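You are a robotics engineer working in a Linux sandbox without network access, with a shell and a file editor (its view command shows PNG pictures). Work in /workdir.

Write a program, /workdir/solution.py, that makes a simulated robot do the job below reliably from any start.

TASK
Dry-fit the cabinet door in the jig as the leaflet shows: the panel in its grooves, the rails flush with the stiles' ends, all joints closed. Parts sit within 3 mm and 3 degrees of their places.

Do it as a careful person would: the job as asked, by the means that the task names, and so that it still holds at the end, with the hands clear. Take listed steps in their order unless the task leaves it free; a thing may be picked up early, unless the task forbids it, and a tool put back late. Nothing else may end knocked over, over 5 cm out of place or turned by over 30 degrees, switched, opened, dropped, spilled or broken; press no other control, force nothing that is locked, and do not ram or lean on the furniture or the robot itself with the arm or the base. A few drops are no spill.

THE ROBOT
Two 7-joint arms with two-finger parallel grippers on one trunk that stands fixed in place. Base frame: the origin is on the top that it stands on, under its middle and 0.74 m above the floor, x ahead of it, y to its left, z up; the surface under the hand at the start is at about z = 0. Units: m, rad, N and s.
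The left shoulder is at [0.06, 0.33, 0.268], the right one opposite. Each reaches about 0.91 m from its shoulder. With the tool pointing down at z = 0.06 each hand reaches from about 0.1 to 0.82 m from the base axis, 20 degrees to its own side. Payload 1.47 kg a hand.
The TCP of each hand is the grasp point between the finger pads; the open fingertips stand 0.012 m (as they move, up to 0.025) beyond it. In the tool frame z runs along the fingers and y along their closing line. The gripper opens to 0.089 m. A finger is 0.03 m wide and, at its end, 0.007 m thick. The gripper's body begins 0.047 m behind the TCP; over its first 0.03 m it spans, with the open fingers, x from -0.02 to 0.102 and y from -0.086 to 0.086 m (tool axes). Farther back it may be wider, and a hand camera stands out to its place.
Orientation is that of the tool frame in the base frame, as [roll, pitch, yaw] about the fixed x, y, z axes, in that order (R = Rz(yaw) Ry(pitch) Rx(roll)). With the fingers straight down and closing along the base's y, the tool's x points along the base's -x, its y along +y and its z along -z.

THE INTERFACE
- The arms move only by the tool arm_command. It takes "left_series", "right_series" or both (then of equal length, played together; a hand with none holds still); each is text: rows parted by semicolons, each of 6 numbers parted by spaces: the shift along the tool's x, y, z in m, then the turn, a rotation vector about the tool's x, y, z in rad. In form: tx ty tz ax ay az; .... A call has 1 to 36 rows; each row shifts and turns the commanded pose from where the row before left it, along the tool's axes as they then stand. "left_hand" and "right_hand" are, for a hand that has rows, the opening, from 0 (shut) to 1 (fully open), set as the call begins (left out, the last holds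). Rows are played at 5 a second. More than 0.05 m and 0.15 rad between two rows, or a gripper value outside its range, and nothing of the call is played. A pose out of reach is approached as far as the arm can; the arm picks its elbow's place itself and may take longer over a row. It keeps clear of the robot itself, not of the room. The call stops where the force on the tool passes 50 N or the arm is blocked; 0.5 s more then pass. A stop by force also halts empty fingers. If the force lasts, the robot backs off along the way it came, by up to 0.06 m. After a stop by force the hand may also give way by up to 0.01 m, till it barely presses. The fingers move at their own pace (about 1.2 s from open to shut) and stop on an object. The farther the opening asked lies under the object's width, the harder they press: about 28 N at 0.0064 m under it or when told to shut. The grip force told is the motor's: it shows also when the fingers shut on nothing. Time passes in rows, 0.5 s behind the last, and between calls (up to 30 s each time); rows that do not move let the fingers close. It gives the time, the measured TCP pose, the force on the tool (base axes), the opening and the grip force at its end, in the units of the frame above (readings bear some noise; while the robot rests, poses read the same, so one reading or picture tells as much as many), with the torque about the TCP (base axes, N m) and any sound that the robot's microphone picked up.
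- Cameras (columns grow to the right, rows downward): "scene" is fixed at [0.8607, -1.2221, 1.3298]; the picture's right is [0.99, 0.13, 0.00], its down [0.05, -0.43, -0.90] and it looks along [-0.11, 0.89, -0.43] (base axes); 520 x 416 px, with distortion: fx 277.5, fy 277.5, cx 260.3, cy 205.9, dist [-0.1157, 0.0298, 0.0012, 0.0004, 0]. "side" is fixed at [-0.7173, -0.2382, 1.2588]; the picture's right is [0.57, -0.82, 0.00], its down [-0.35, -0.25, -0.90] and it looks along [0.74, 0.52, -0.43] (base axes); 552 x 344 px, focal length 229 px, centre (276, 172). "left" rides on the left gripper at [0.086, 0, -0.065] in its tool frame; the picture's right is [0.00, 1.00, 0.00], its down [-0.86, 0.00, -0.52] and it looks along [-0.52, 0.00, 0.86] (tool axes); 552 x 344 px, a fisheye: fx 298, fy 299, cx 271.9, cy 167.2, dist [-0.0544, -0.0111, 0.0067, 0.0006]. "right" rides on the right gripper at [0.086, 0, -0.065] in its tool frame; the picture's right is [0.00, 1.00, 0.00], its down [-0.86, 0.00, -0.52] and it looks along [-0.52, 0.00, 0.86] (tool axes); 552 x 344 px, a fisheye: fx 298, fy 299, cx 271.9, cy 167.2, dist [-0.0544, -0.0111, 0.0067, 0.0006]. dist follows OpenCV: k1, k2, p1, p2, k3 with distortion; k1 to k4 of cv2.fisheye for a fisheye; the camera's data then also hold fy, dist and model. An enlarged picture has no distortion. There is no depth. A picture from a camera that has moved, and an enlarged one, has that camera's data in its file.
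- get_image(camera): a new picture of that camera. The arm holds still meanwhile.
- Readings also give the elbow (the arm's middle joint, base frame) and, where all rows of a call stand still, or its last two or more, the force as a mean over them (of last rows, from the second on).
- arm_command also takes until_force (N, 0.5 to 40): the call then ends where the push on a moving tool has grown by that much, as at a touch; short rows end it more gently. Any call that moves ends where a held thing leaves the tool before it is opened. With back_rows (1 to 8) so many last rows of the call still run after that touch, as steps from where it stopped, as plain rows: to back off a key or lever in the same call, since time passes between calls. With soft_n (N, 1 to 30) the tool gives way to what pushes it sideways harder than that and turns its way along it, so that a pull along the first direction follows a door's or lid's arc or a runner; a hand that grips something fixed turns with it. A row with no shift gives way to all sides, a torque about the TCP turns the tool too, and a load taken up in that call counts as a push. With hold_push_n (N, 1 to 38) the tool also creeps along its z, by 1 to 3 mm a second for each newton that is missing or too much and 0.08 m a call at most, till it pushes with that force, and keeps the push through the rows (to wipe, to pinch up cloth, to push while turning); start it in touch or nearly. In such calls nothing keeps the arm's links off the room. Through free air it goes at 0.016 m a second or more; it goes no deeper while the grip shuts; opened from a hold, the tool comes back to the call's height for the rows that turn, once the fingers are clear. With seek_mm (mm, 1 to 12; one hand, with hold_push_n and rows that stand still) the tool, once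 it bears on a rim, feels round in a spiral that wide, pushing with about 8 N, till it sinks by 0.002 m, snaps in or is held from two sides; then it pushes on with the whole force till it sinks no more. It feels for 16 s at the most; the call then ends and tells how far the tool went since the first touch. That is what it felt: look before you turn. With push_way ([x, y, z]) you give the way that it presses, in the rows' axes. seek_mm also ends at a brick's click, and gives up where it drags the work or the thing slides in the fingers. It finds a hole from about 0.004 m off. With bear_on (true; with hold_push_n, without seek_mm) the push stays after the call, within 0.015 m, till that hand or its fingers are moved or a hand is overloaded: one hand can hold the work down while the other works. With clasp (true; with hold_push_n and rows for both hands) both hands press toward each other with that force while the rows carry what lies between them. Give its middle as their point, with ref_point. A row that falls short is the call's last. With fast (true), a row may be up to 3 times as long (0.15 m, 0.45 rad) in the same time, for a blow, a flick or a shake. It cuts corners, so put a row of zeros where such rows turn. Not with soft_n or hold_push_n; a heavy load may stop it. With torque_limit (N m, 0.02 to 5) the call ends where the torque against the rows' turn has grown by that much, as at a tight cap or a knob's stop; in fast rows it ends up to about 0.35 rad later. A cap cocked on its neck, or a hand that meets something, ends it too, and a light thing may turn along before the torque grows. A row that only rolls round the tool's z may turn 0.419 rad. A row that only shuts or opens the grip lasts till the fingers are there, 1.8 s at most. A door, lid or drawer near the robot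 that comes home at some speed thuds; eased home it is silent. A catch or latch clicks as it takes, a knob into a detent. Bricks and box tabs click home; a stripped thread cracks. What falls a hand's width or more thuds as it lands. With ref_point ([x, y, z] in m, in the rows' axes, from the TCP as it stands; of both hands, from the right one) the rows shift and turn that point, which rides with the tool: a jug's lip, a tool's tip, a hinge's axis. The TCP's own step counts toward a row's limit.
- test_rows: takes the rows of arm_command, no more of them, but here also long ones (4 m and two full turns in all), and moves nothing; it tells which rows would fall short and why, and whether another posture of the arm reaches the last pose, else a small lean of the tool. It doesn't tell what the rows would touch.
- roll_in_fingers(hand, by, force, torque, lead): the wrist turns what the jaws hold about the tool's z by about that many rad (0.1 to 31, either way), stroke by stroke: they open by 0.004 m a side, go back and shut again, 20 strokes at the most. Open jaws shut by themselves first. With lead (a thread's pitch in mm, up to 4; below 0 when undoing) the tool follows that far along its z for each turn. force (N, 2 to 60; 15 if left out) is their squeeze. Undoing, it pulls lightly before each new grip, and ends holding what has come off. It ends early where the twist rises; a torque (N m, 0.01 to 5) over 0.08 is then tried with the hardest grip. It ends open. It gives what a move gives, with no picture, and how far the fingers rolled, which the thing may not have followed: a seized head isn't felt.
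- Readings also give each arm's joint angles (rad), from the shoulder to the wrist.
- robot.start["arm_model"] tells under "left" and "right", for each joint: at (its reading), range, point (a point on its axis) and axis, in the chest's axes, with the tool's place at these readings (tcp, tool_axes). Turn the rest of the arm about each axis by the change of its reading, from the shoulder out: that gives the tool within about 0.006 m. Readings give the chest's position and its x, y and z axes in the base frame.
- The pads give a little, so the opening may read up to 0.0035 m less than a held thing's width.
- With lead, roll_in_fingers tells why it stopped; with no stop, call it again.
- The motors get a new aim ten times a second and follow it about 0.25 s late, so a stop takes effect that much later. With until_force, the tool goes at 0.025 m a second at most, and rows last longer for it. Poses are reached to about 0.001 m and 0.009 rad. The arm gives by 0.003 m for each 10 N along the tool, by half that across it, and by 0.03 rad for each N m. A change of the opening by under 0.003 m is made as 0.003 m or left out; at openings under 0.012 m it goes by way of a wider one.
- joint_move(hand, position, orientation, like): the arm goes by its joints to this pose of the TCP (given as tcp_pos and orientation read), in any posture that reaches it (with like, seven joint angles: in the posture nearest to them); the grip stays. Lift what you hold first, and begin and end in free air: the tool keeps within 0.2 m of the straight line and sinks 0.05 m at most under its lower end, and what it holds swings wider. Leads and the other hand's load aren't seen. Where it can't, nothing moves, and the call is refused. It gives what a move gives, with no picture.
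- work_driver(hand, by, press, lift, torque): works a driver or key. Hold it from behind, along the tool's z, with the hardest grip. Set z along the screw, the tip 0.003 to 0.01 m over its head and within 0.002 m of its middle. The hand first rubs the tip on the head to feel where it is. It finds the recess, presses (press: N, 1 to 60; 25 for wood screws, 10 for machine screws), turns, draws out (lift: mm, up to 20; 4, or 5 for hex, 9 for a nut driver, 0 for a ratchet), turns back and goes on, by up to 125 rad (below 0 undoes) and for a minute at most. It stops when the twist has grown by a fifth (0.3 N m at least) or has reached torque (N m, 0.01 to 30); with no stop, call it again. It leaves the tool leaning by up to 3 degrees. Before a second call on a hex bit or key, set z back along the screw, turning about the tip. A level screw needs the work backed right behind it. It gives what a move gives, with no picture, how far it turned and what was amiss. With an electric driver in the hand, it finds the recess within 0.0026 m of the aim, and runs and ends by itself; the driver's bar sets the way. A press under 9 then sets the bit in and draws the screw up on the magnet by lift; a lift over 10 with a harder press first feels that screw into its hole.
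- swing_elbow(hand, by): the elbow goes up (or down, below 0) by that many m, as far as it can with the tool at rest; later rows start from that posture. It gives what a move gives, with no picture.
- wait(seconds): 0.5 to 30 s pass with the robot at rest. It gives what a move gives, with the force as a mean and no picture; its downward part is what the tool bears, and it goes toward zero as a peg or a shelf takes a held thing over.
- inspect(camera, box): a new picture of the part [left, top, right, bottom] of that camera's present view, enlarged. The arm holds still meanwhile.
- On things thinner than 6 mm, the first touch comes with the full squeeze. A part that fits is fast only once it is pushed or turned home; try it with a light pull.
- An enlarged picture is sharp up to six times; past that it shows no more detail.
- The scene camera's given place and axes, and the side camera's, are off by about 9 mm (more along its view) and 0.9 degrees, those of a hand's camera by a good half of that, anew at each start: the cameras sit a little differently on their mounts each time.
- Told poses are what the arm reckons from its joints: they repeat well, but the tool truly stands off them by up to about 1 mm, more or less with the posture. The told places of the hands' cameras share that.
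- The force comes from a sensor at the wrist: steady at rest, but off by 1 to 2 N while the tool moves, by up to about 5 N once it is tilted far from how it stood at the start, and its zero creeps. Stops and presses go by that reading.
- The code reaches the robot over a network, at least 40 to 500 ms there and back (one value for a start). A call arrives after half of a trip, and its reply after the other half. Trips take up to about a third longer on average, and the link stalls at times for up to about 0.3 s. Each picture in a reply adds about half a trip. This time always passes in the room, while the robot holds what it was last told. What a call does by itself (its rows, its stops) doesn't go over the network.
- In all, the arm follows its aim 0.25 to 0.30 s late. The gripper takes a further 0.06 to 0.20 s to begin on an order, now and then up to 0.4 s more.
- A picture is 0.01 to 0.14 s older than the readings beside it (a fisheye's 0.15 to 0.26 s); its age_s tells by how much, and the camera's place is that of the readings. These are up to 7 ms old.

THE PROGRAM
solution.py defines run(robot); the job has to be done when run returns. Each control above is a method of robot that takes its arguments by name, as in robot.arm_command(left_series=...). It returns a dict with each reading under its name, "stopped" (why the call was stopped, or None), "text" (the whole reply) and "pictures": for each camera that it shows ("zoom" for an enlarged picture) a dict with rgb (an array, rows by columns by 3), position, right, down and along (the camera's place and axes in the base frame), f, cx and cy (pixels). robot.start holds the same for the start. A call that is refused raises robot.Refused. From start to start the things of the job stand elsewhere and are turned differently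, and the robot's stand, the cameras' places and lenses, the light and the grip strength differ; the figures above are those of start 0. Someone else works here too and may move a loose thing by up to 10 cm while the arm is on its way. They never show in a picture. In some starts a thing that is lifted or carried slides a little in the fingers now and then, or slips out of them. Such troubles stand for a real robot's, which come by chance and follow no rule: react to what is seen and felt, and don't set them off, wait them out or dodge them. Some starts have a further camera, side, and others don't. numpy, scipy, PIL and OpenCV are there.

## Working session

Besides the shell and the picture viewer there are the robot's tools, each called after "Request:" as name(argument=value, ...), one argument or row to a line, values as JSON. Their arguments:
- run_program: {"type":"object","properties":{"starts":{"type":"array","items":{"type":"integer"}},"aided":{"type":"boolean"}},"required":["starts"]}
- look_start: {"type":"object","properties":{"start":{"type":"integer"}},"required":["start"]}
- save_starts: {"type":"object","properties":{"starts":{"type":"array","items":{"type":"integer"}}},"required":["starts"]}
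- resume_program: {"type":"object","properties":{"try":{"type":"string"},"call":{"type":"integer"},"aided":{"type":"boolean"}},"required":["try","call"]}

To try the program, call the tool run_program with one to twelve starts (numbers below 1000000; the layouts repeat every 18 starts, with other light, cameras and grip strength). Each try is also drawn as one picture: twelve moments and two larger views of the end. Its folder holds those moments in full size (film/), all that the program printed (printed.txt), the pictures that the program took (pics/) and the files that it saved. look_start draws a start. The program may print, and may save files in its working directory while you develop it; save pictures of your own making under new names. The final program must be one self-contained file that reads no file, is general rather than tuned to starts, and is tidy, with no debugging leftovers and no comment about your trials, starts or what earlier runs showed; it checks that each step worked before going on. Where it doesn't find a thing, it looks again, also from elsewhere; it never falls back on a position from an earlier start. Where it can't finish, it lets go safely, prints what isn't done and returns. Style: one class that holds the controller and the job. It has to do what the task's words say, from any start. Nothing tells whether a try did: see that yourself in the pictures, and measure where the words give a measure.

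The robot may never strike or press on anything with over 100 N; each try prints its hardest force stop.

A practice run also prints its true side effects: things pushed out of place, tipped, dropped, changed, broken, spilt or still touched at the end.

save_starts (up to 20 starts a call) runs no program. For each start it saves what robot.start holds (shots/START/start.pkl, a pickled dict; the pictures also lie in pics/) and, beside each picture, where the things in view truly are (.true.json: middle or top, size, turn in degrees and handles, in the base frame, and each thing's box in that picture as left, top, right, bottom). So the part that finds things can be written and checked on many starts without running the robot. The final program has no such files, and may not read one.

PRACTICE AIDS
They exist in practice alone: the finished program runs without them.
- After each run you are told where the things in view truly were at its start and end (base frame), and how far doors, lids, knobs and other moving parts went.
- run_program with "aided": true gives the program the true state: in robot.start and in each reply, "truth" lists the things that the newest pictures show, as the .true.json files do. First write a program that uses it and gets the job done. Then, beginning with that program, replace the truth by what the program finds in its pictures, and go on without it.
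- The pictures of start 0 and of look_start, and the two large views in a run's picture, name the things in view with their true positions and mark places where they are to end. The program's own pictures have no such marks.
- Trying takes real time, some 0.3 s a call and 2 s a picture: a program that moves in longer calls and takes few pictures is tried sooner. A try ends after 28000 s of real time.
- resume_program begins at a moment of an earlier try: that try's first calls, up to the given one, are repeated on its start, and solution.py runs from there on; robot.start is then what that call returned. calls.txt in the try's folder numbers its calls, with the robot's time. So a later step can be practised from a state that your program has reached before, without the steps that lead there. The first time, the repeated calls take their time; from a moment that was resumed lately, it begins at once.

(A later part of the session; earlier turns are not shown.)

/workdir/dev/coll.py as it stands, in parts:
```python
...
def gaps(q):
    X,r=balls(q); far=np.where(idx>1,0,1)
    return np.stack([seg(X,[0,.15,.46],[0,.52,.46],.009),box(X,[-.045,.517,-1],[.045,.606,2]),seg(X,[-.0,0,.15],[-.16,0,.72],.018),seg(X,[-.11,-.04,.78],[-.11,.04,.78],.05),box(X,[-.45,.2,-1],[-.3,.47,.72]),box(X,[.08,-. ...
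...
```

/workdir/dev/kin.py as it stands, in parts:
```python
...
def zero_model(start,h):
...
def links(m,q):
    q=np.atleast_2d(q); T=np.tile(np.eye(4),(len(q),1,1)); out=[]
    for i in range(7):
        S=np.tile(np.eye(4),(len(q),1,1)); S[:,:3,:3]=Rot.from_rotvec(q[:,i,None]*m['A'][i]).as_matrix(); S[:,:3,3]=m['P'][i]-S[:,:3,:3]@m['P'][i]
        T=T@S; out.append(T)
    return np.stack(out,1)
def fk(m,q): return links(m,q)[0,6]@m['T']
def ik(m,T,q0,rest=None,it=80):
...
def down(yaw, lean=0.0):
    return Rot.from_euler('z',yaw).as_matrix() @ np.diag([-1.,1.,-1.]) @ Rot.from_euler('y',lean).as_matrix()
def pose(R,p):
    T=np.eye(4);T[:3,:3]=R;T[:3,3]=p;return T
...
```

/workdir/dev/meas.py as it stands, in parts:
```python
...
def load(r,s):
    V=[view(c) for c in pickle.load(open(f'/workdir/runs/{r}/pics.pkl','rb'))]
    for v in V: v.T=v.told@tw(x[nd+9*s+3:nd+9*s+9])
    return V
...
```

```bash
cd /workdir; cat > dev/ctl.py <<'E'
import sys; sys.path.insert(0,'dev')
from kin import *
from scipy.optimize import least_squares
np.set_printoptions(precision=3,suppress=True,linewidth=190)
st=pickle.load(open('/workdir/shots/14/start.pkl','rb')); M={h:zero_model(st,h) for h in('left','right')}
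log=pickle.load(open('runs/011_start14/log.pkl','rb'))
log=[l[:6] for l in log]+[('left',q0,fk(M['left'],q0),T,n,q1) for q0,T,n,q1 in pickle.load(open('runs/010_start14/log.pkl','rb'))]
def jac(m,q):
    L=links(m,q); E=L[:,6]@m['T']
    a=np.einsum('bnij,nj->bni',L[:,:,:3,:3],m['A']); p=np.einsum('bnij,nj->bni',L[:,:,:3,:3],m['P'])+L[:,:,:3,3]
    return E,np.concatenate([np.cross(a,E[:,None,:3,3]-p),a],2).transpose(0,2,1)
def sim(step,N=30):
    out=[]
    for h in M:
        m=M[h]; G=[l for l in log if l[0]==h]; q=np.array([l[1] for l in G]); q1=np.array([l[5] for l in G]); n=np.array([l[4] for l in G])
        T0=jac(m,q)[0]; T1=jac(m,q1)[0]; rv=Rot.from_matrix(T1[:,:3,:3]@T0[:,:3,:3].transpose(0,2,1)).as_rotvec(); q0=q.copy()
        for k in list(range(1,N+1))+[N,N]:
            E,J=jac(m,q); R=Rot.from_rotvec(rv*k/N).as_matrix()@T0[:,:3,:3]; p=T0[:,:3,3]+(T1-T0)[:,:3,3]*k/N
            e=np.c_[p-E[:,:3,3],Rot.from_matrix(R@E[:,:3,:3].transpose(0,2,1)).as_rotvec()]
            q=q+step(m,q,J,e,n/N)
        nv=np.linalg.svd(jac(m,q)[1])[2][:,-1]; nv*=np.sign(nv[:,:1])
        out.append(np.c_[((q1-q)*nv).sum(1),n,q0,q1-q0])
    return np.concatenate(out)
def wls(J,e,w):
    Jw=J/w[:,None]; return (Jw.transpose(0,2,1)@np.linalg.solve(Jw@J.transpose(0,2,1),e[...,None]))[...,0]
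if __name__=='__main__':
    r=sim(lambda m,q,J,e,n: wls(J,e,np.ones_like(q))); print(r)
    print([l[6] for l in pickle.load(open('runs/011_start14/log.pkl','rb'))])
E
python3 dev/ctl.py
```

```text
[[ 0.003  8.    -2.374 -0.529  1.957  1.7    0.134  1.302  0.478  0.32   0.126  0.209 -0.1    0.121  0.059 -0.07 ]
 [ 0.05   6.    -2.054 -0.403  2.166  1.6    0.255  1.361  0.408 -0.056  0.181 -0.047  0.264  0.052 -0.314 -0.457]
 [ 0.002  4.    -2.11  -0.222  2.119  1.864  0.307  1.047 -0.049 -0.101  0.185 -0.136  0.222 -0.085 -0.054 -0.204]
 [-0.041 16.    -2.211 -0.037  1.983  2.086  0.222  0.993 -0.253  0.27  -0.118  0.364 -0.112 -0.138 -0.033  0.319]
 [-0.008  7.    -1.941 -0.155  2.347  1.974  0.084  0.96   0.066 -0.523 -0.301 -0.164 -0.408  0.382  0.405  0.222]
 [-0.002 18.    -2.464 -0.456  2.183  1.566  0.466  1.365  0.288  0.279  0.032  0.255 -0.06  -0.26   0.096 -0.581]
 [ 0.026  5.    -2.185 -0.424  2.438  1.506  0.206  1.461 -0.293 -0.173  0.211 -0.136  0.311  0.052 -0.339 -0.417]
 [-0.015 12.    -2.358 -0.213  2.302  1.817  0.258  1.122 -0.71   0.209 -0.07   0.154  0.019  0.095 -0.075  0.396]
 [ 0.045  8.    -2.149 -0.283  2.456  1.836  0.353  1.047 -0.314  0.184  0.028 -0.189 -0.108 -0.07   0.164  1.071]
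 [ 0.031  4.    -1.965 -0.255  2.267  1.728  0.283  1.211  0.757  0.028  0.124 -0.033  0.249 -0.044 -0.269 -0.218]
 [-0.022  7.    -1.937 -0.131  2.234  1.977  0.239  0.942  0.539 -0.575 -0.363  0.147 -0.418  0.145  0.411 -1.323]
 [ 0.018 12.    -2.512 -0.494  2.381  1.559  0.384  1.353 -0.784  0.444  0.124 -0.102  0.048  0.017 -0.088  1.107]
 [-0.02   2.    -2.068 -0.37   2.279  1.607  0.401  1.265  0.323  0.073 -0.08   0.009  0.053 -0.101  0.074  0.171]
 [-0.002  8.    -1.995 -0.45   2.288  1.66   0.3    1.339  0.494 -0.169 -0.109  0.096 -0.194 -0.038  0.003 -0.494]
 [ 0.     5.    -1.838 -0.372  0.857  2.     0.065  1.297  1.532  0.     0.     0.     0.     0.     0.     0.   ]
 [ 0.003  5.    -2.101 -0.487  1.407  1.897  0.086  1.304  1.007  0.007  0.    -0.004  0.004  0.001 -0.007  0.004]
 [-0.001 10.    -2.613 -0.531  2.48   1.497  0.162  1.307 -0.042  0.     0.     0.     0.     0.     0.     0.002]
 [ 0.009 10.    -2.613 -0.531  2.48   1.497  0.162  1.307 -0.04   0.004 -0.008 -0.003  0.018  0.009 -0.021 -0.005]
 [ 0.006 10.    -2.609 -0.539  2.477  1.515  0.171  1.286 -0.045  0.003  0.005 -0.007 -0.016 -0.002  0.02   0.   ]
 [ 0.023  2.    -2.606 -0.534  2.47   1.499  0.169  1.306 -0.045  0.011 -0.028 -0.006  0.049  0.025 -0.07  -0.009]
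 [-0.033  2.    -2.595 -0.562  2.464  1.548  0.194  1.236 -0.054 -0.014  0.033  0.013 -0.045 -0.03   0.068  0.01 ]
 [ 0.194 10.    -2.609 -0.529  2.477  1.503  0.164  1.304 -0.044 -0.171 -0.115 -0.163 -0.082  0.127  0.002 -0.319]
 [-0.001 10.    -2.78  -0.644  2.314  1.421  0.291  1.306 -0.363  0.272  0.056  0.011  0.066 -0.038  0.017  0.267]
 [ 0.017 10.    -2.508 -0.588  2.325  1.487  0.253  1.323 -0.096  0.124 -0.028  0.028 -0.061  0.028  0.051  0.157]
 [ 0.021 10.    -2.384 -0.616  2.353  1.426  0.281  1.374  0.061 -0.105  0.03  -0.054  0.073 -0.007 -0.053 -0.171]
 [-0.006 30.    -2.489 -0.586  2.299  1.499  0.274  1.321 -0.11  -0.023  0.015 -0.009 -0.124 -0.026  0.131  0.005]
 [-0.013 30.    -2.512 -0.571  2.29   1.375  0.248  1.452 -0.105  0.016 -0.012  0.023  0.122  0.017 -0.131  0.002]
 [-0.002 10.    -2.293 -0.829  1.899  1.463  0.604  1.445 -0.304 -0.002  0.     0.002  0.     0.     0.     0.   ]
 [ 0.001 10.    -2.295 -0.829  1.901  1.463  0.604  1.445 -0.304 -0.004  0.017 -0.016 -0.032 -0.014  0.033  0.006]
 [ 0.003 10.    -2.299 -0.812  1.885  1.431  0.59   1.478 -0.298  0.007 -0.021  0.012  0.033  0.017 -0.04  -0.006]
 [ 1.572 11.     0.763  0.058  0.082  1.634 -0.005  1.45  -2.297  1.305 -0.999 -1.321 -0.292 -0.744  0.821 -0.764]
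 [ 0.952 20.     2.068 -0.941 -1.239  1.342 -0.749  2.271 -3.061  0.335 -0.44   0.536 -0.05  -0.53   0.436 -0.004]
 [-0.    17.     2.403 -1.381 -0.703  1.292 -1.279  2.707 -3.065  0.     0.     0.     0.     0.001  0.     0.   ]
 [ 0.     7.     2.403 -1.381 -0.703  1.292 -1.278  2.707 -3.065  0.     0.     0.     0.     0.     0.     0.   ]
 [ 0.041  4.     2.403 -1.381 -0.703  1.292 -1.278  2.707 -3.065  0.026 -0.01   0.015  0.    -0.028  0.014  0.004]
 [-0.002 16.     2.429 -1.391 -0.688  1.292 -1.306  2.721 -3.061 -0.003 -0.005  0.004  0.014  0.002 -0.004 -0.004]
 [-0.005  4.     2.426 -1.396 -0.684  1.306 -1.304  2.717 -3.065  0.023 -0.204  0.129  0.246 -0.085 -0.382  0.06 ]
 [ 0.268  7.     2.449 -1.6   -0.555  1.552 -1.389  2.335 -3.005  0.113 -0.042  0.124 -0.013 -0.15   0.159 -0.056]
 [-0.002  7.     2.562 -1.642 -0.431  1.539 -1.539  2.494 -3.061  0.     0.001 -0.004  0.     0.     0.     0.001]
 [ 0.001  5.     2.562 -1.641 -0.435  1.539 -1.539  2.494 -3.06  -0.003 -0.005  0.002  0.006  0.001  0.002  0.   ]
 [-0.    12.     2.559 -1.646 -0.433  1.545 -1.538  2.496 -3.06   0.     0.002  0.     0.     0.     0.     0.   ]
 [ 0.     7.     2.559 -1.644 -0.433  1.545 -1.538  2.496 -3.06   0.     0.     0.     0.     0.     0.     0.   ]
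 [ 0.182 20.     2.559 -1.644 -0.433  1.545 -1.538  2.496 -3.06   0.085 -0.037  0.094 -0.004 -0.089  0.089  0.004]
 [-0.049  3.     2.644 -1.681 -0.339  1.541 -1.627  2.585 -3.056 -0.031  0.    -0.028  0.019  0.025 -0.016 -0.002]]
[4.3999999999999995, 2.700000000000001, 1.0, 1.0, 1.0, 1.0, 1.5999999999999979, 1.0, 1.0, 0.9000000000000021, 1.0, 1.0, 1.0, 1.0, 2.3999999999999986, 2.0, 1.6999999999999993, 4.0, 2.200000000000003, 4.600000000000001, 2.5999999999999943, 3.200000000000003, 3.1000000000000014, 1.6999999999999957, 2.200000000000003, 3.1000000000000014, 1.1999999999999957, 2.5]
```

```bash
cd /workdir; python3 - <<'E'
src=open('/workdir/dev/kin.py').read()
src+='''
def run(robot):
    np.set_printoptions(precision=3,suppress=True,linewidth=170)
    S={'r':robot.start}; log=[]; rng=np.random.default_rng(1); M={h:zero_model(robot.start,h) for h in('left','right')}
    def q(h): return np.array(S['r'][h+'_joint angles'])
    def rows(h,T,mult=1):
        q0=q(h); T0=pose(Rot.from_euler('xyz',S['r'][h+'_orientation']).as_matrix(),S['r'][h+'_tcp_pos'])
        rv=Rot.from_matrix(T0[:3,:3].T@T[:3,:3]).as_rotvec(); out=[]
        n=min(36,mult*int(max(1,np.ceil(np.linalg.norm(rv)/.14),np.ceil(np.linalg.norm(T[:3,3]-T0[:3,3])/.04))))
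        for i in range(n):
            Ri=T0[:3,:3]@Rot.from_rotvec(rv*i/n).as_matrix(); out.append(np.r_[Ri.T@(T[:3,3]-T0[:3,3])/n,rv/n])
        t=S['r']['time_s']
        S['r']=robot.arm_command(**{h+'_series':';'.join(' '.join('%.6f'%v for v in r) for r in out)})
        log.append((h,q0,T0,T,n,q(h),S['r']['time_s']-t,S['r']['stopped']))
        if S['r']['stopped']: print(S['r']['text'])
    p=np.array([.5,-.25,.3])
    for y in (-.4,-.9,-1.4,-1.9,-2.4,-2.9,-3.4,-3.9,-4.4,-4.9,-5.3,-5.7,-5.3,-4.9,-3.9,-2.9):
        rows('right',pose(down(np.pi+y),p))
    y=-2.9
    for k in range(40):
        y=np.clip(y+rng.uniform(-1.2,1.2),-5.2,-1.2)
        R=Rot.from_rotvec(rng.uniform(-.5,.5,3)*[1,1,0]).as_matrix()@down(np.pi+y)
        rows('right',pose(R,rng.uniform([.45,-.45,.2],[.56,-.15,.33])),1+k%2)
    pickle.dump(log,open('log.pkl','wb'))
'''
open('/workdir/solution.py','w').write(src)
E
```

```text
(no output)
```

Request:
run_program(
  starts=[14],
  aided=true,
)

```text
start 14: the program ran to its end; ended at 127 s after 56 calls; force stops 0; side effects: none; picture: runs/012_start14/film.png
truly, at the start (base frame, m): door jig middle [0.455, 0.03, 0.055], turned 117.0 degrees; grooved stile middle [0.518, -0.375, 0.033], turned 19.0 degrees; tenoned rail middle [0.373, 0.409, 0.047], turned -56.0 degrees; tenoned rail middle [0.475, 0.237, 0.015], turned 140.0 degrees; thin door panel middle [0.445, 0.36, 0.056], turned 90.0 degrees; grooved stile middle [0.524, -0.279, 0.038], turned 173.0 degrees; leaflet middle [0.186, -0.047, 0.133], turned 86.0 degrees
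truly, at the end (base frame, m): door jig middle [0.455, 0.03, 0.055], turned 117.0 degrees; grooved stile middle [0.518, -0.375, 0.033], turned 19.0 degrees; tenoned rail middle [0.373, 0.409, 0.047], turned -56.0 degrees; tenoned rail middle [0.475, 0.237, 0.015], turned 140.0 degrees; thin door panel middle [0.445, 0.36, 0.056], turned 90.0 degrees; grooved stile middle [0.524, -0.279, 0.038], turned 173.0 degrees; stile board middle [0.528, -0.244, 0.011], turned 83.0 degrees
3, -0.175]
the right upper arm leant on something, up to 54 N
chest position: [-0.0001, 0.0001, 0.2679]
chest axes: [[1.0, 0.0, 0.0004], [0.0, 1.0, -0.0004], [-0.0004, 0.0004, 1.0]]
hardest press of base, trunk or arm so far: 57 N
stops so far: 3
stopped in row 2 (right hand): the arm was blocked (upper arm on something outside); the commanded pose is now the measured one
time_s: 7.4
left_tcp_pos: [0.2052, 0.7034, 0.2922]
left_orientation: [3.142, 0.0, -3.141]
left_contact_force: [0.1, 0.0, -0.2]
left_torque: [0.0, 0.0, -0.01]
left_grip_width: 0.0888
left_finger_force: 0.0
left_joint angles: [-1.663, -0.291, 0.408, 2.128, 0.119, 1.283, 1.838]
left_elbow: [0.0841, 0.2941, 0.5629]
right_tcp_pos: [0.4369, -0.0943, 0.3306]
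right_orientation: [-3.121, 0.0, -1.95]
right_contact_force: [-1.0, 1.2, 0.1]
right_torque: [-0.11, -0.07, -0.01]
right_grip_width: 0.0888
right_finger_force: 0.1
right_joint angles: [-0.749, 1.005, 2.044, 1.808, -0.909, 1.824, -3.051]
right_elbow: [0.2639, -0.456, 0.445]
right joints allow a turn about the tool's z of: [6.283, -0.175]
the right upper arm leant on something, up to 58 N
chest position: [-0.0001, 0.0001, 0.2679]
chest axes: [[1.0, -0.0001, 0.0005], [0.0001, 1.0, -0.0006], [-0.0005, 0.0006, 1.0]]
hardest press of base, trunk or arm so far: 57 N
stops so far: 4
stopped in row 2 (right hand): the arm was blocked (upper arm on something outside); the commanded pose is now the measured one
time_s: 8.5
left_tcp_pos: [0.2058, 0.7029, 0.2923]
left_orientation: [3.142, 0.0, 3.14]
left_contact_force: [0.0, 0.0, 0.1]
left_torque: [0.0, 0.0, -0.01]
left_grip_width: 0.0888
left_finger_force: 0.0
left_joint angles: [-1.662, -0.291, 0.408, 2.129, 0.119, 1.283, 1.838]
left_elbow: [0.0841, 0.2941, 0.5629]
right_tcp_pos: [0.4436, -0.1078, 0.3291]
right_orientation: [-3.115, 0.003, -1.993]
right_contact_force: [3.1, -2.8, -0.5]
right_torque: [0.28, 0.31, 0.0]
right_grip_width: 0.0888
right_finger_force: 0.1
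right_joint angles: [-0.791, 1.009, 2.047, 1.82, -0.913, 1.817, -3.039]
right_elbow: [0.2581, -0.4638, 0.4449]
right joints allow a turn about the tool's z of: [6.283, -0.175]
the right upper arm leant on something, up to 54 N
chest position: [-0.0001, -0.0001, 0.2679]
chest axes: [[1.0, -0.0004, 0.0003], [0.0004, 1.0, -0.0002], [-0.0003, 0.0002, 1.0]]
hardest press of base, trunk or arm so far: 57 N
stops so far: 5
stopped in row 2 (right hand): the arm was blocked (upper arm on something outside); the commanded pose is now the measured one
```

```bash
cd /workdir
sed -i 's/down(np.pi+y)/down(y)/' solution.py; sed -i 's/(-.4,-.9,-1.4,-1.9,-2.4,-2.9,-3.4,-3.9,-4.4,-4.9,-5.3,-5.7,-5.3,-4.9,-3.9,-2.9)/(-.9,-1.4,-1.9,-2.4,-2.9,-3.4,-3.9,-4.4,-4.9,-5.3,-5.6,-5.3,-4.9,-3.9,-2.9)/; s/-5.2,-1.2)/-4.8,-1.3)/' solution.py
python3 - <<'E'
import sys; sys.path.insert(0,'/workdir/dev')
from kin import *
import importlib.util
spec=importlib.util.spec_from_file_location('s','/workdir/solution.py'); s=importlib.util.module_from_spec(spec); spec.loader.exec_module(s)
import os; os.chdir('/tmp')
class R:
    start=pickle.load(open('/workdir/shots/14/start.pkl','rb')); m=zero_model(start,'right'); q=np.array(start['right_joint angles']); Q=[]
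    def arm_command(s,right_series):
        T=fk(s.m,s.q)
        for r in right_series.split(';'):
            r=np.array(r.split(),float); T=T@pose(Rot.from_rotvec(r[3:]).as_matrix(),r[:3]); s.q,e=ik(s.m,T,s.q,it=6); s.Q.append(np.r_[s.q,e])
        return {'right_joint angles':s.q,'right_orientation':Rot.from_matrix(T[:3,:3]).as_euler('xyz'),'right_tcp_pos':T[:3,3],'time_s':0,'stopped':None}
r=R(); s.run(r); print(np.min(r.Q,0),np.max(r.Q,0))
E
```

```text
[-0.735 -0.495 -0.445  1.153 -0.569  0.459 -2.26   0.   ] [0.725 0.491 0.906 2.571 0.699 1.981 2.641 0.   ]
```

Request:
run_program(
  starts=[14],
  aided=true,
)

```text
start 14: the program ran to its end; ended at 134 s after 55 calls; force stops 0; side effects: none; picture: runs/013_start14/film.png
truly, at the start (base frame, m): door jig middle [0.455, 0.03, 0.055], turned 117.0 degrees; grooved stile middle [0.518, -0.375, 0.033], turned 19.0 degrees; tenoned rail middle [0.373, 0.409, 0.047], turned -56.0 degrees; tenoned rail middle [0.475, 0.237, 0.015], turned 140.0 degrees; thin door panel middle [0.445, 0.36, 0.056], turned 90.0 degrees; grooved stile middle [0.524, -0.279, 0.038], turned 173.0 degrees; leaflet middle [0.186, -0.047, 0.133], turned 86.0 degrees
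truly, at the end (base frame, m): door jig middle [0.455, 0.03, 0.055], turned 117.0 degrees; grooved stile middle [0.518, -0.375, 0.033], turned 19.0 degrees; tenoned rail middle [0.373, 0.409, 0.047], turned -56.0 degrees; tenoned rail middle [0.475, 0.237, 0.015], turned 140.0 degrees; thin door panel middle [0.445, 0.36, 0.056], turned 90.0 degrees; grooved stile middle [0.524, -0.279, 0.038], turned 173.0 degrees; stile board middle [0.528, -0.244, 0.011], turned 83.0 degrees
```

```bash
cd /workdir; python3 - <<'E'
s=open('dev/ctl.py').read()
s=s.replace("log=[l[:6] for l in log]+","log=[l[:6] for l in log if l[0]=='left']+[l[:6] for l in pickle.load(open('runs/013_start14/log.pkl','rb'))]+")
s=s[:s.index("if __name__")]+'''if __name__=='__main__':
    def rep(n,r): print(n,'rms left %.4f right %.4f max %.3f'%(np.sqrt((r[:30,0]**2).mean()),np.sqrt((r[30:,0]**2).mean()),np.abs(r[:,0]).max()))
    r=sim(lambda m,q,J,e,n: wls(J,e,np.ones_like(q))); print(r[30:]); rep('pinv',r)
    f=lambda x: sim(lambda m,q,J,e,n: wls(J,e,np.ones_like(q)*np.exp(np.r_[0,x])))
    x=least_squares(lambda x:f(x)[30:,0],np.zeros(6),loss='soft_l1',f_scale=.01).x; print(np.exp(x)); rep('w',f(x))
'''
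open('dev/ctl.py','w').write(s)
E
python3 dev/ctl.py
```

```text
[[-0.033  8.     0.763  0.059  0.082  1.632 -0.005  1.45  -2.297 -0.353 -0.169 -0.302  0.319 -0.014 -0.153  0.253]
 [-0.006  4.     0.41  -0.11  -0.22   1.951 -0.019  1.297 -2.044 -0.026 -0.003  0.032  0.006 -0.009 -0.002  0.505]
 [-0.007  4.     0.384 -0.113 -0.188  1.957 -0.028  1.295 -1.539 -0.031  0.008  0.022 -0.009  0.014  0.005  0.488]
 [-0.007  4.     0.353 -0.105 -0.166  1.948 -0.014  1.3   -1.051 -0.027 -0.008  0.03   0.01  -0.003 -0.008  0.505]
 [-0.006  4.     0.326 -0.113 -0.136  1.958 -0.017  1.292 -0.546 -0.029  0.001  0.026 -0.005  0.003  0.005  0.499]
 [-0.006  4.     0.297 -0.112 -0.11   1.953 -0.014  1.297 -0.047 -0.028  0.002  0.026  0.004  0.002 -0.004  0.489]
 [-0.008  4.     0.269 -0.11  -0.084  1.957 -0.012  1.293  0.442 -0.028  0.004  0.028 -0.004  0.003  0.004  0.506]
 [-0.006  4.     0.241 -0.106 -0.056  1.953 -0.009  1.297  0.948 -0.028 -0.002  0.023 -0.002  0.009  0.002  0.487]
 [-0.005  4.     0.213 -0.108 -0.033  1.951  0.     1.299  1.435 -0.026 -0.002  0.026  0.004  0.003 -0.006  0.504]
 [-0.005  3.     0.187 -0.11  -0.007  1.955  0.003  1.293  1.939 -0.023  0.005  0.019 -0.005  0.002  0.007  0.396]
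 [-0.003  3.     0.164 -0.105  0.012  1.95   0.005  1.3    2.335 -0.014 -0.003  0.018  0.003 -0.005  0.     0.299]
 [-0.003  3.     0.15  -0.108  0.03   1.953  0.     1.3    2.634  0.012 -0.002 -0.011  0.004  0.    -0.008 -0.294]
 [-0.005  3.     0.162 -0.11   0.019  1.957  0.     1.292  2.34   0.014  0.004 -0.014 -0.007 -0.003  0.01  -0.394]
 [-0.009  8.     0.176 -0.106  0.005  1.95  -0.003  1.302  1.946  0.039 -0.002 -0.038  0.003  0.001 -0.005 -1.012]
 [-0.012  8.     0.215 -0.108 -0.033  1.953 -0.002  1.297  0.934  0.036  0.    -0.035  0.    -0.003 -0.004 -0.988]
 [ 0.108  5.     0.251 -0.108 -0.068  1.953 -0.005  1.293 -0.054  0.049 -0.348 -0.37   0.408  0.38  -0.375 -0.532]
 [-0.001  6.     0.3   -0.456 -0.438  2.361  0.375  0.918 -0.586 -0.211  0.025  0.286  0.053 -0.349 -0.227  0.452]
 [-0.002  4.     0.089 -0.431 -0.152  2.414  0.026  0.691 -0.134 -0.164 -0.065  0.136  0.019 -0.057  0.145  0.485]
 [ 0.006 16.    -0.075 -0.496 -0.016  2.433 -0.031  0.836  0.351  0.042  0.918  0.164 -0.991  0.005  0.923  0.714]
 [ 0.006  7.    -0.033  0.422  0.148  1.442 -0.026  1.759  1.065 -0.058 -0.457 -0.033  0.549  0.534 -0.52   0.439]
 [ 0.005 20.    -0.091 -0.035  0.115  1.991  0.508  1.239  1.504  0.184 -0.091  0.194 -0.031 -0.887  0.276 -0.39 ]
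 [ 0.008  4.     0.093 -0.126  0.309  1.96  -0.379  1.515  1.114 -0.032  0.437 -0.031 -0.3    0.187  0.077 -0.295]
 [ 0.013 14.     0.061  0.311  0.278  1.66  -0.192  1.592  0.819 -0.417  0.005 -0.086  0.005  0.267 -0.115 -1.336]
 [ 0.008  7.    -0.356  0.316  0.192  1.665  0.075  1.477 -0.517 -0.215 -0.028  0.03  -0.145  0.072  0.35  -1.012]
 [-0.042 14.    -0.571  0.288  0.222  1.52   0.147  1.827 -1.529  0.185 -0.534  0.246  0.564  0.329 -0.757 -0.288]
 [ 0.047  9.    -0.386 -0.246  0.468  2.084  0.476  1.07  -1.817 -0.09   0.572 -0.115 -0.639 -0.651  0.708  0.815]
 [ 0.036 16.    -0.476  0.326  0.353  1.445 -0.175  1.778 -1.002  0.029 -0.15   0.2    0.424  0.446 -0.296 -0.796]
 [ 0.019  6.    -0.447  0.176  0.553  1.869  0.271  1.482 -1.798  0.129 -0.017 -0.036 -0.164 -0.695  0.234  0.196]
 [-0.077 18.    -0.318  0.159  0.517  1.705 -0.424  1.716 -1.602 -0.172 -0.625 -0.238  0.8    0.647 -1.126  0.159]
 [ 0.03   6.    -0.49  -0.466  0.279  2.505  0.223  0.59  -1.443  0.061  0.639  0.234 -0.878 -0.073  0.907  0.726]
 [-0.063 10.    -0.429  0.173  0.513  1.627  0.15   1.497 -0.717 -0.145 -0.54  -0.085  0.898  0.23  -0.809 -0.103]
 [ 0.02   6.    -0.574 -0.367  0.428  2.525  0.38   0.688 -0.82  -0.082  0.39   0.115 -0.687 -0.15   0.83   0.853]
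 [ 0.007  4.    -0.656  0.023  0.543  1.838  0.23   1.518  0.033  0.104  0.136  0.043 -0.046 -0.221  0.027  0.288]
 [-0.038  9.    -0.552  0.159  0.586  1.792  0.009  1.545  0.321 -0.083 -0.599  0.185  0.343 -0.025 -0.397  1.019]
 [ 0.026 16.    -0.635 -0.44   0.771  2.135 -0.016  1.148  1.34   0.092  0.779 -0.076 -0.545  0.122  0.358 -0.651]
 [-0.019  9.    -0.543  0.339  0.695  1.59   0.106  1.506  0.689 -0.068 -0.681  0.146  0.742  0.154 -0.731  0.962]
 [ 0.022 10.    -0.611 -0.342  0.841  2.332  0.26   0.775  1.651  0.128 -0.091 -0.508 -0.021  0.016  0.14  -1.014]
 [-0.02   6.    -0.483 -0.433  0.333  2.311  0.276  0.915  0.637  0.034 -0.026  0.315  0.129  0.338 -0.112  0.85 ]
 [ 0.03  18.    -0.449 -0.459  0.648  2.44   0.614  0.803  1.487 -0.01   0.443 -0.262 -0.679 -0.495  0.796 -1.056]
 [ 0.015  6.    -0.459 -0.016  0.386  1.761  0.119  1.599  0.431 -0.037  0.253 -0.086 -0.038  0.232 -0.04   0.548]
 [ 0.026 16.    -0.496  0.237  0.3    1.723  0.351  1.559  0.979  0.374 -0.228  0.295  0.253 -0.793 -0.158  0.854]
 [ 0.004  9.    -0.122  0.009  0.595  1.976 -0.442  1.401  1.833 -0.152 -0.194 -0.583  0.19   1.11  -0.511 -0.8  ]
 [ 0.005 10.    -0.274 -0.185  0.012  2.166  0.668  0.89   1.033 -0.044  0.401 -0.05  -0.492 -0.417  0.594 -0.028]
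 [-0.07   5.    -0.318  0.216 -0.038  1.674  0.251  1.484  1.005  0.053 -0.598  0.272  0.651 -0.143 -0.669  0.561]
 [ 0.007 12.    -0.265 -0.382  0.234  2.325  0.108  0.815  1.566  0.12   0.424 -0.011 -0.337  0.264  0.532 -0.21 ]
 [ 0.003  3.    -0.145  0.042  0.223  1.988  0.372  1.347  1.356 -0.073 -0.023 -0.075  0.143  0.145 -0.22  -0.017]
 [ 0.011  8.    -0.218  0.019  0.148  2.131  0.517  1.127  1.339 -0.054  0.149 -0.092 -0.419 -0.367  0.243  0.062]
 [ 0.003  3.    -0.272  0.168  0.056  1.712  0.15   1.37   1.401 -0.021 -0.51  -0.058  0.74   0.197 -0.471 -0.235]
 [ 0.011 12.    -0.293 -0.342 -0.002  2.452  0.347  0.899  1.166  0.27   0.831  0.278 -1.311 -0.42   1.089  0.633]
 [-0.039 10.    -0.023  0.489  0.276  1.141 -0.073  1.988  1.799  0.039 -0.85   0.096  1.344 -0.524 -1.093 -0.548]
 [ 0.    10.     0.016 -0.361  0.372  2.485 -0.597  0.895  1.251 -0.098  0.169 -0.082 -0.042  0.159 -0.33   0.383]
 [-0.025  5.    -0.082 -0.192  0.29   2.443 -0.438  0.565  1.634  0.082 -0.234 -0.632  0.089  0.651  0.194 -0.852]
 [-0.019 12.     0.    -0.426 -0.342  2.532  0.213  0.759  0.782  0.147  0.571  0.48  -0.635 -0.164  0.719  0.946]
 [-0.002  4.     0.147  0.145  0.138  1.897  0.049  1.478  1.728 -0.285 -0.11  -0.239  0.072  0.34   0.039 -0.4  ]
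 [ 0.002 20.    -0.138  0.035 -0.101  1.969  0.389  1.517  1.328  0.044 -0.278  0.01   0.529 -0.44  -1.056 -0.712]]
pinv rms left 0.0408 right 0.0282 max 0.194
[0.264 1.011 2.138 0.964 0.928 1.04 ]
w rms left 0.0467 right 0.0246 max 0.188
```

```bash
cd /workdir; cat > dev/ctl2.py <<'E'
from ctl import *
def rep(n,r): print(n,'rms left %.4f right %.4f max %.3f'%(np.sqrt((r[:30,0]**2).mean()),np.sqrt((r[30:,0]**2).mean()),np.abs(r[:,0]).max()))
def U(m,q): return (q-m['lim'].mean(1))/(np.diff(m['lim'])[:,0]/2)
def a(x):
    def st(m,q,J,e,n):
        u=U(m,q); d=wls(J,e,np.ones_like(q)); return wls(J,e,1+np.exp(x[0])*np.abs(u)**x[1]*(d*u>0)+np.exp(x[2])*np.abs(u)**x[3])
    return sim(st)
def b(x):
    def st(m,q,J,e,n):
        u=U(m,q); d=wls(J,e,np.ones_like(q)); g=-(x[0]*u+x[1]*u**3+x[2]*u**7)*np.linalg.norm(d,axis=1)[:,None]-(x[3]*u+x[4]*u**3)*n[:,None]; 
        return d+g-wls(J,(J@g[...,None])[...,0],np.ones_like(q))
    return sim(st)
def c(x):
    def st(m,q,J,e,n):
        u=U(m,q); d=wls(J,e,np.ones_like(q)); 
        L=links(m,q); a=np.einsum('bnij,nj->bni',L[:,:,:3,:3],m['A']); p=np.einsum('bnij,nj->bni',L[:,:,:3,:3],m['P'])+L[:,:,:3,3]
        Je=np.cross(a,p[:,3:4]-p)*(np.arange(7)<3)[:,None]; W=np.eye(7)+x[0]*Je@Je.transpose(0,2,1); Wi=np.linalg.inv(W)
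        return (Wi@J.transpose(0,2,1)@np.linalg.solve(J@Wi@J.transpose(0,2,1),e[...,None]))[...,0]
    return sim(st)
def d(x):
    def st(m,q,J,e,n):
        d=wls(J,e,np.ones_like(q)); 
        L=links(m,q); a=np.einsum('bnij,nj->bni',L[:,:,:3,:3],m['A']); p=np.einsum('bnij,nj->bni',L[:,:,:3,:3],m['P'])+L[:,:,:3,3]
        Je=np.cross(a,p[:,3:4]-p)*(np.arange(7)<3)[:,None]; s=np.sign(m['P'][0,1])
        g=(Je@(x[:3]*[1,s,1])-x[3]*U(m,q))*np.linalg.norm(d,axis=1)[:,None]
        return d+g-wls(J,(J@g[...,None])[...,0],np.ones_like(q))
    return sim(st)
for f,x0 in ((a,[0,2,0,2]),(b,np.zeros(5)),(c,[1.]),(d,np.zeros(4))):
    x=least_squares(lambda x:f(x)[:,0],x0,loss='soft_l1',f_scale=.01).x; print(x); rep(f.__name__,f(x))
E
python3 dev/ctl2.py
```

```text
/workdir/dev/ctl2.py:6: RuntimeWarning: divide by zero encountered in power
  u=U(m,q); d=wls(J,e,np.ones_like(q)); return wls(J,e,1+np.exp(x[0])*np.abs(u)**x[1]*(d*u>0)+np.exp(x[2])*np.abs(u)**x[3])
/workdir/dev/ctl2.py:6: RuntimeWarning: invalid value encountered in multiply
  u=U(m,q); d=wls(J,e,np.ones_like(q)); return wls(J,e,1+np.exp(x[0])*np.abs(u)**x[1]*(d*u>0)+np.exp(x[2])*np.abs(u)**x[3])
numpy/linalg/_linalg.py:2431: RuntimeWarning: invalid value encountered in det
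  r = _umath_linalg.det(a, signature=signature)
Traceback (most recent call last):
  File "/workdir/dev/ctl2.py", line 29, in <module>
    x=least_squares(lambda x:f(x)[:,0],x0,loss='soft_l1',f_scale=.01).x; print(x); rep(f.__name__,f(x))
      ~~~~~~~~~~~~~^^^^^^^^^^^^^^^^^^^^^^^^^^^^^^^^^^^^^^^^^^^^^^^^^^
  File "/workdir/dev/ctl2.py", line 29, in <lambda>
    x=least_squares(lambda x:f(x)[:,0],x0,loss='soft_l1',f_scale=.01).x; print(x); rep(f.__name__,f(x))
                             ~^^^
  File "/workdir/dev/ctl2.py", line 7, in a
    return sim(st)
  File "/workdir/dev/ctl.py", line 19, in sim
    e=np.c_[p-E[:,:3,3],Rot.from_matrix(R@E[:,:3,:3].transpose(0,2,1)).as_rotvec()]
                        ~~~~~~~~~~~~~~~^^^^^^^^^^^^^^^^^^^^^^^^^^^^^^^
  File "scipy/spatial/transform/_rotation.pyx", line 1159, in scipy.spatial.transform._rotation.Rotation.from_matrix
numpy.linalg.LinAlgError: SVD did not converge
```

```bash
cd /workdir; sed -i 's/\*\*x\[1\]/**abs(x[1])/; s/\*\*x\[3\]/**abs(x[3])/' dev/ctl2.py; python3 dev/ctl2.py 2>&1 | tail -9
```

```text
[-6.799  0.    -8.217  2.47 ]
a rms left 0.0408 right 0.0281 max 0.194
[ 0.068 -0.378  0.916 -0.001  0.   ]
b rms left 0.0341 right 0.0299 max 0.151
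[-0.624]
c rms left 0.0412 right 0.0278 max 0.196
[-0.376 -0.111  0.638  0.022]
d rms left 0.0404 right 0.0291 max 0.193
```

Request:
save_starts(
  starts=[36,37,38,39,40,41,42,43,44,45,46,47,48,49,50,51,52,53,54,55],
)

```text
shots/36: start.pkl, pics/000_scene.true.json, pics/000_right.true.json, pics/000_left.true.json, pics/000_side.true.json
shots/37: start.pkl, pics/000_scene.true.json, pics/000_right.true.json, pics/000_left.true.json, pics/000_side.true.json
shots/38: start.pkl, pics/000_scene.true.json, pics/000_right.true.json, pics/000_left.true.json, pics/000_side.true.json
shots/39: start.pkl, 
shots/40: start.pkl, pics/000_scene.true.json, pics/000_right.true.json, pics/000_left.true.json
shots/41: start.pkl, pics/000_scene.true.json, pics/000_right.true.json, pics/000_left.true.json
shots/42: start.pkl, pics/000_scene.true.json, pics/000_right.true.json, pics/000_left.true.json
shots/43: start.pkl, pics/000_scene.true.json, pics/000_right.true.json, pics/000_left.true.json, pics/000_side.true.json
shots/44: start.pkl, pics/000_scene.true.json, pics/000_right.true.json, pics/000_left.true.json, pics/000_side.true.json
shots/45: start.pkl, pics/000_scene.true.json, pics/000_right.true.json, pics/000_left.true.json, pics/000_side.true.json
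shots/46: start.pkl, pics/000_scene.true.json, pics/000_right.true.json, pics/000_left.true.json, pics/000_side.true.json
shots/47: start.pkl, 
shots/48: start.pkl, pics/000_scene.true.json, pics/000_right.true.json, pics/000_left.true.json
shots/49: start.pkl, 
shots/50: start.pkl, pics/000_scene.true.json, pics/000_right.true.json, pics/000_left.true.json, pics/000_side.true.json
shots/51: start.pkl, 
shots/52: start.pkl, pics/000_scene.true.json, pics/000_right.true.json, pics/000_left.true.json, pics/000_side.true.json
shots/53: start.pkl, pics/000_scene.true.json, pics/000_right.true.json, pics/000_left.true.json, pics/000_side.true.json
shots/54: start.pkl, pics/000_scene.true.json, pics/000_right.true.json, pics/000_left.true.json, pics/000_side.true.json
shots/55: start.pkl, pics/000_scene.true.json, pics/000_right.true.json, pics/000_left.true.json, pics/000_side.true.json
```

Request:
save_starts(
  starts=[56,57,58,59,60,61,62,63,64,65,66,67,68,69,70,71,72,73,74,75],
)

```text
shots/56: start.pkl, pics/000_scene.true.json, pics/000_right.true.json, pics/000_left.true.json, pics/000_side.true.json
shots/57: start.pkl, 
shots/58: start.pkl, pics/000_scene.true.json, pics/000_right.true.json, pics/000_left.true.json, pics/000_side.true.json
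shots/59: start.pkl, pics/000_scene.true.json, pics/000_right.true.json, pics/000_left.true.json, pics/000_side.true.json
shots/60: start.pkl, pics/000_scene.true.json, pics/000_right.true.json, pics/000_left.true.json, pics/000_side.true.json
shots/61: start.pkl, pics/000_scene.true.json, pics/000_right.true.json, pics/000_left.true.json
shots/62: start.pkl, pics/000_scene.true.json, pics/000_right.true.json, pics/000_left.true.json, pics/000_side.true.json
shots/63: start.pkl, pics/000_scene.true.json, pics/000_right.true.json, pics/000_left.true.json
shots/64: start.pkl, pics/000_scene.true.json, pics/000_right.true.json, pics/000_left.true.json, pics/000_side.true.json
shots/65: start.pkl, 
shots/66: start.pkl, pics/000_scene.true.json, pics/000_right.true.json, pics/000_left.true.json, pics/000_side.true.json
shots/67: start.pkl, 
shots/68: start.pkl, pics/000_scene.true.json, pics/000_right.true.json, pics/000_left.true.json, pics/000_side.true.json
shots/69: start.pkl, 
shots/70: start.pkl, pics/000_scene.true.json, pics/000_right.true.json, pics/000_left.true.json, pics/000_side.true.json
shots/71: start.pkl, pics/000_scene.true.json, pics/000_right.true.json, pics/000_left.true.json, pics/000_side.true.json
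shots/72: start.pkl, pics/000_scene.true.json, pics/000_right.true.json, pics/000_left.true.json, pics/000_side.true.json
shots/73: start.pkl, pics/000_scene.true.json, pics/000_right.true.json, pics/000_left.true.json, pics/000_side.true.json
shots/74: start.pkl, pics/000_scene.true.json, pics/000_right.true.json, pics/000_left.true.json, pics/000_side.true.json
shots/75: start.pkl, 
```

```bash
cd /workdir; python3 - <<'E'
import sys,os; sys.path.insert(0,'dev')
from coll import *
np.set_printoptions(precision=2,suppress=True,linewidth=200)
R=[]
for s in sorted(map(int,os.listdir('shots')),key=lambda s:(s%18,s)):
    d=pickle.load(open(f'shots/{s}/start.pkl','rb')); q=np.array(d['left_joint angles']); g=gaps(q)[0].min(0)
    print(s%18,s,q,np.array(d['left_tcp_pos']),(g[[0,1,2,4,8]]*1000).round().astype(int)); R.append(np.r_[d['right_joint angles'],d['right_tcp_pos']])
print(np.min(R,0),np.max(R,0))
E
```

```text
0 0 [-0.65 -0.83  0.46  2.42  0.34  1.5   2.8 ] [0.33 0.32 0.3 ] [ 10 192 114 165 552]
0 18 [-0.67 -0.95  0.3   2.49  0.25  1.58  2.65] [0.28 0.37 0.31] [ 24 161  99 132 503]
0 36 [-0.71 -0.86  0.36  2.29  0.27  1.68  2.7 ] [0.31 0.35 0.36] [  7 185 106 155 527]
0 54 [-0.66 -0.85  0.42  2.41  0.31  1.54  2.76] [0.32 0.33 0.31] [ 13 194 111 158 540]
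0 72 [-0.72 -0.84  0.45  2.33  0.33  1.61  2.74] [0.33 0.33 0.34] [  3 196 105 166 546]
1 1 [ 0.5  -1.11  0.02  2.66  0.02  1.59 -2.63] [0.21 0.24 0.28] [ 12   6 202  89 358]
1 37 [ 0.63 -1.09 -0.05  2.44 -0.04  1.79 -2.54] [0.2  0.25 0.35] [ 17 -28 206 109 331]
1 55 [ 0.61 -1.18 -0.04  2.55 -0.04  1.77 -2.56] [0.19 0.26 0.32] [ 15 -24 206  94 327]
1 73 [ 0.62 -1.11 -0.04  2.49 -0.04  1.76 -2.55] [0.2  0.25 0.34] [ 15 -25 206 105 330]
2 2 [ 0.55 -0.98 -1.32  1.58 -0.96  1.77  2.28] [0.1  0.84 0.31] [ 46   1 204 133  18]
2 20 [-0.24 -0.81 -0.02  2.36 -0.01  1.59  2.88] [0.29 0.4  0.35] [ 33  98 178 130 461]
2 38 [ 0.49 -1.   -1.42  1.76 -0.99  1.6   2.3 ] [0.1  0.84 0.24] [ 57   6 202 108  19]
2 56 [ 0.53 -0.93 -1.36  1.6  -0.91  1.72  2.25] [0.1  0.84 0.3 ] [ 37  -6 203 129  19]
2 74 [-0.26 -0.72  0.01  2.3   0.01  1.56  2.89] [0.32 0.39 0.35] [ 16  97 182 152 469]
3 3 [-0.73 -0.92  0.43  2.46  0.34  1.55  2.67] [0.31 0.34 0.3 ] [ 14 193  91 152 533]
3 21 [-0.73 -0.87  0.41  2.34  0.31  1.62  2.71] [0.32 0.34 0.34] [  6 195 102 159 536]
3 39 [-0.79 -0.96  0.41  2.47  0.33  1.6   2.6 ] [0.29 0.36 0.31] [ 13 180  79 148 516]
3 57 [-0.72 -0.94  0.44  2.54  0.35  1.5   2.66] [0.31 0.35 0.28] [ 16 189  90 148 529]
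3 75 [-0.78 -0.9   0.41  2.34  0.32  1.66  2.66] [0.31 0.35 0.34] [  4 191  92 158 531]
4 4 [-0.29 -0.71 -0.03  2.47 -0.02  1.38  2.83] [0.32 0.42 0.29] [ 12  90 181 151 450]
4 40 [ 0.35 -0.81 -0.04  2.31 -0.03  1.63 -2.82] [0.29 0.26 0.36] [ 24  23 200 141 399]
4 58 [ 0.49 -0.96 -1.45  1.76 -0.95  1.56  2.29] [0.11 0.84 0.24] [ 48  -1 202 110  25]
5 5 [ 0.43 -1.11  0.04  2.56  0.04  1.69 -2.69] [0.21 0.24 0.32] [ 28  22 201  84 374]
5 41 [ 0.28 -1.09  0.11  2.46  0.1   1.76 -2.79] [0.2  0.25 0.34] [ 46  59 199  78 412]
5 59 [ 0.34 -1.06 -0.12  2.64 -0.1   1.56 -2.85] [0.25 0.3  0.28] [ 11  13 200  91 386]
6 6 [ 0.49 -0.92 -1.47  1.76 -0.92  1.53  2.28] [0.11 0.84 0.24] [ 41  -6 202 112  29]
6 42 [ 0.57 -0.98 -1.32  1.58 -0.96  1.77  2.3 ] [0.11 0.84 0.31] [ 43  -3 204 138  29]
6 60 [ 0.21 -0.97 -0.26  2.63 -0.21  1.47 -3.06] [0.28 0.37 0.27] [ 10  11 199 109 394]
7 7 [ 0.41 -0.95  0.09  2.5   0.07  1.59 -2.67] [0.24 0.22 0.32] [ 30  26 201 108 388]
7 43 [ 0.29 -0.69  0.07  2.38  0.04  1.44 -2.81] [0.32 0.22 0.31] [  3  41 199 164 423]
7 61 [ 0.28 -0.72  0.04  2.31  0.03  1.55 -2.83] [0.31 0.24 0.35] [  9  40 199 158 420]
8 8 [ 0.37 -0.91  0.13  2.46  0.1   1.58 -2.69] [0.24 0.21 0.32] [ 35  35 200 114 401]
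8 44 [ 0.41 -1.    0.08  2.52  0.07  1.63 -2.69] [0.23 0.23 0.32] [ 30  27 201 100 385]
8 62 [ 0.31 -0.76  0.02  2.51  0.02  1.39 -2.82] [0.31 0.24 0.28] [ 16  35 199 149 413]
9 9 [ 0.48 -0.93 -1.35  1.59 -0.92  1.73  2.2 ] [0.07 0.85 0.31] [ 43   5 202 117 -10]
9 45 [ 0.47 -0.92 -1.37  1.61 -0.91  1.7   2.19] [0.07 0.85 0.3 ] [ 42   4 202 113 -10]
9 63 [ 0.41 -0.88 -1.49  1.77 -0.88  1.5   2.19] [0.07 0.85 0.24] [ 40   1 201  98 -10]
10 10 [-0.76 -0.92  0.48  2.48  0.38  1.52  2.67] [0.32 0.34 0.29] [ 12 198  87 157 539]
10 46 [ 0.31 -0.73  0.02  2.29  0.01  1.58 -2.82] [0.31 0.24 0.36] [ 11  34 199 156 414]
10 64 [-0.72 -0.92  0.42  2.46  0.33  1.55  2.68] [0.31 0.35 0.31] [ 15 189  93 150 529]
10 1000 [-1.67 -0.29  0.51  2.19  0.15  1.21  1.91] [0.24 0.69 0.27] [ 12  64 246 282 214]
11 11 [ 0.35 -0.91  0.12  2.35  0.09  1.7  -2.71] [0.24 0.22 0.36] [ 42  38 200 114 404]
11 47 [ 0.58 -1.01 -1.42  1.76 -0.99  1.6   2.39] [0.15 0.84 0.24] [ 49  -8 205 132  38]
11 65 [ 0.29 -0.68 -0.17  2.53 -0.11  1.29 -2.96] [0.35 0.31 0.26] [  3  28 199 175 409]
11 1001 [ 0.29 -0.84 -0.02  2.39 -0.01  1.59 -2.86] [0.29 0.27 0.34] [ 33  35 199 132 408]
12 12 [-0.6  -0.76  0.39  2.22  0.26  1.64  2.84] [0.33 0.32 0.36] [  2 186 132 170 547]
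12 48 [-1.63 -0.3   0.53  2.2   0.16  1.2   1.97] [0.26 0.67 0.26] [ 10  69 244 284 236]
12 66 [-1.63 -0.31  0.52  2.08  0.16  1.34  1.97] [0.27 0.67 0.31] [ 10  78 241 283 237]
13 13 [ 0.39 -0.9   0.14  2.58  0.11  1.46 -2.68] [0.25 0.2  0.28] [ 25  32 200 116 399]
13 49 [ 0.41 -1.09  0.07  2.64  0.06  1.59 -2.69] [0.22 0.24 0.29] [ 18  27 201  85 379]
13 67 [ 0.43 -0.92  0.12  2.64  0.09  1.41 -2.65] [0.25 0.2  0.26] [ 16  23 201 115 389]
14 14 [-1.66 -0.29  0.41  2.13  0.12  1.28  1.84] [0.21 0.7  0.29] [ 10  42 246 275 180]
14 32 [-0.68 -0.88  0.47  2.52  0.36  1.46  2.73] [0.32 0.33 0.28] [ 17 196 102 156 541]
14 50 [-0.52 -0.73  0.13  2.34  0.09  1.53  2.72] [0.31 0.41 0.34] [  3 132 159 156 464]
14 68 [-0.66 -0.86  0.46  2.48  0.34  1.48  2.76] [0.33 0.33 0.29] [ 14 194 107 159 545]
15 15 [-0.64 -0.87  0.3   2.33  0.23  1.66  2.72] [0.3  0.35 0.35] [ 17 169 115 144 513]
15 51 [-0.7  -0.89  0.37  2.37  0.28  1.63  2.69] [0.3  0.35 0.34] [ 13 183 102 150 525]
15 69 [-0.72 -0.88  0.44  2.42  0.34  1.56  2.71] [0.32 0.33 0.31] [ 10 197  98 157 539]
16 16 [-1.92 -0.31  0.56  1.92  0.17  1.49  1.76] [0.19 0.71 0.36] [ 24  39 254 292 168]
16 52 [-0.68 -0.82  0.41  2.29  0.3   1.63  2.77] [0.33 0.33 0.35] [  5 194 115 164 543]
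16 70 [-0.9  -1.04  0.38  2.49  0.33  1.66  2.47] [0.27 0.38 0.31] [  7 161  59 148 489]
17 17 [-0.37 -0.76  0.31  2.54  0.22  1.34  2.95] [0.33 0.32 0.26] [ 17 151 165 161 534]
17 53 [ 0.28 -0.74  0.02  2.27  0.01  1.62 -2.84] [0.3  0.25 0.37] [ 15  39 199 152 417]
17 71 [ 0.44 -1.01  0.07  2.55  0.06  1.6  -2.67] [0.23 0.23 0.31] [ 25  21 201  99 379]
[-0.7  -0.86 -1.47  1.4  -0.86  1.21 -2.82  0.38 -0.33  0.22] [ 1.85  0.71  1.03  2.21  0.01  1.52 -2.26  0.67  0.08  0.36]
```

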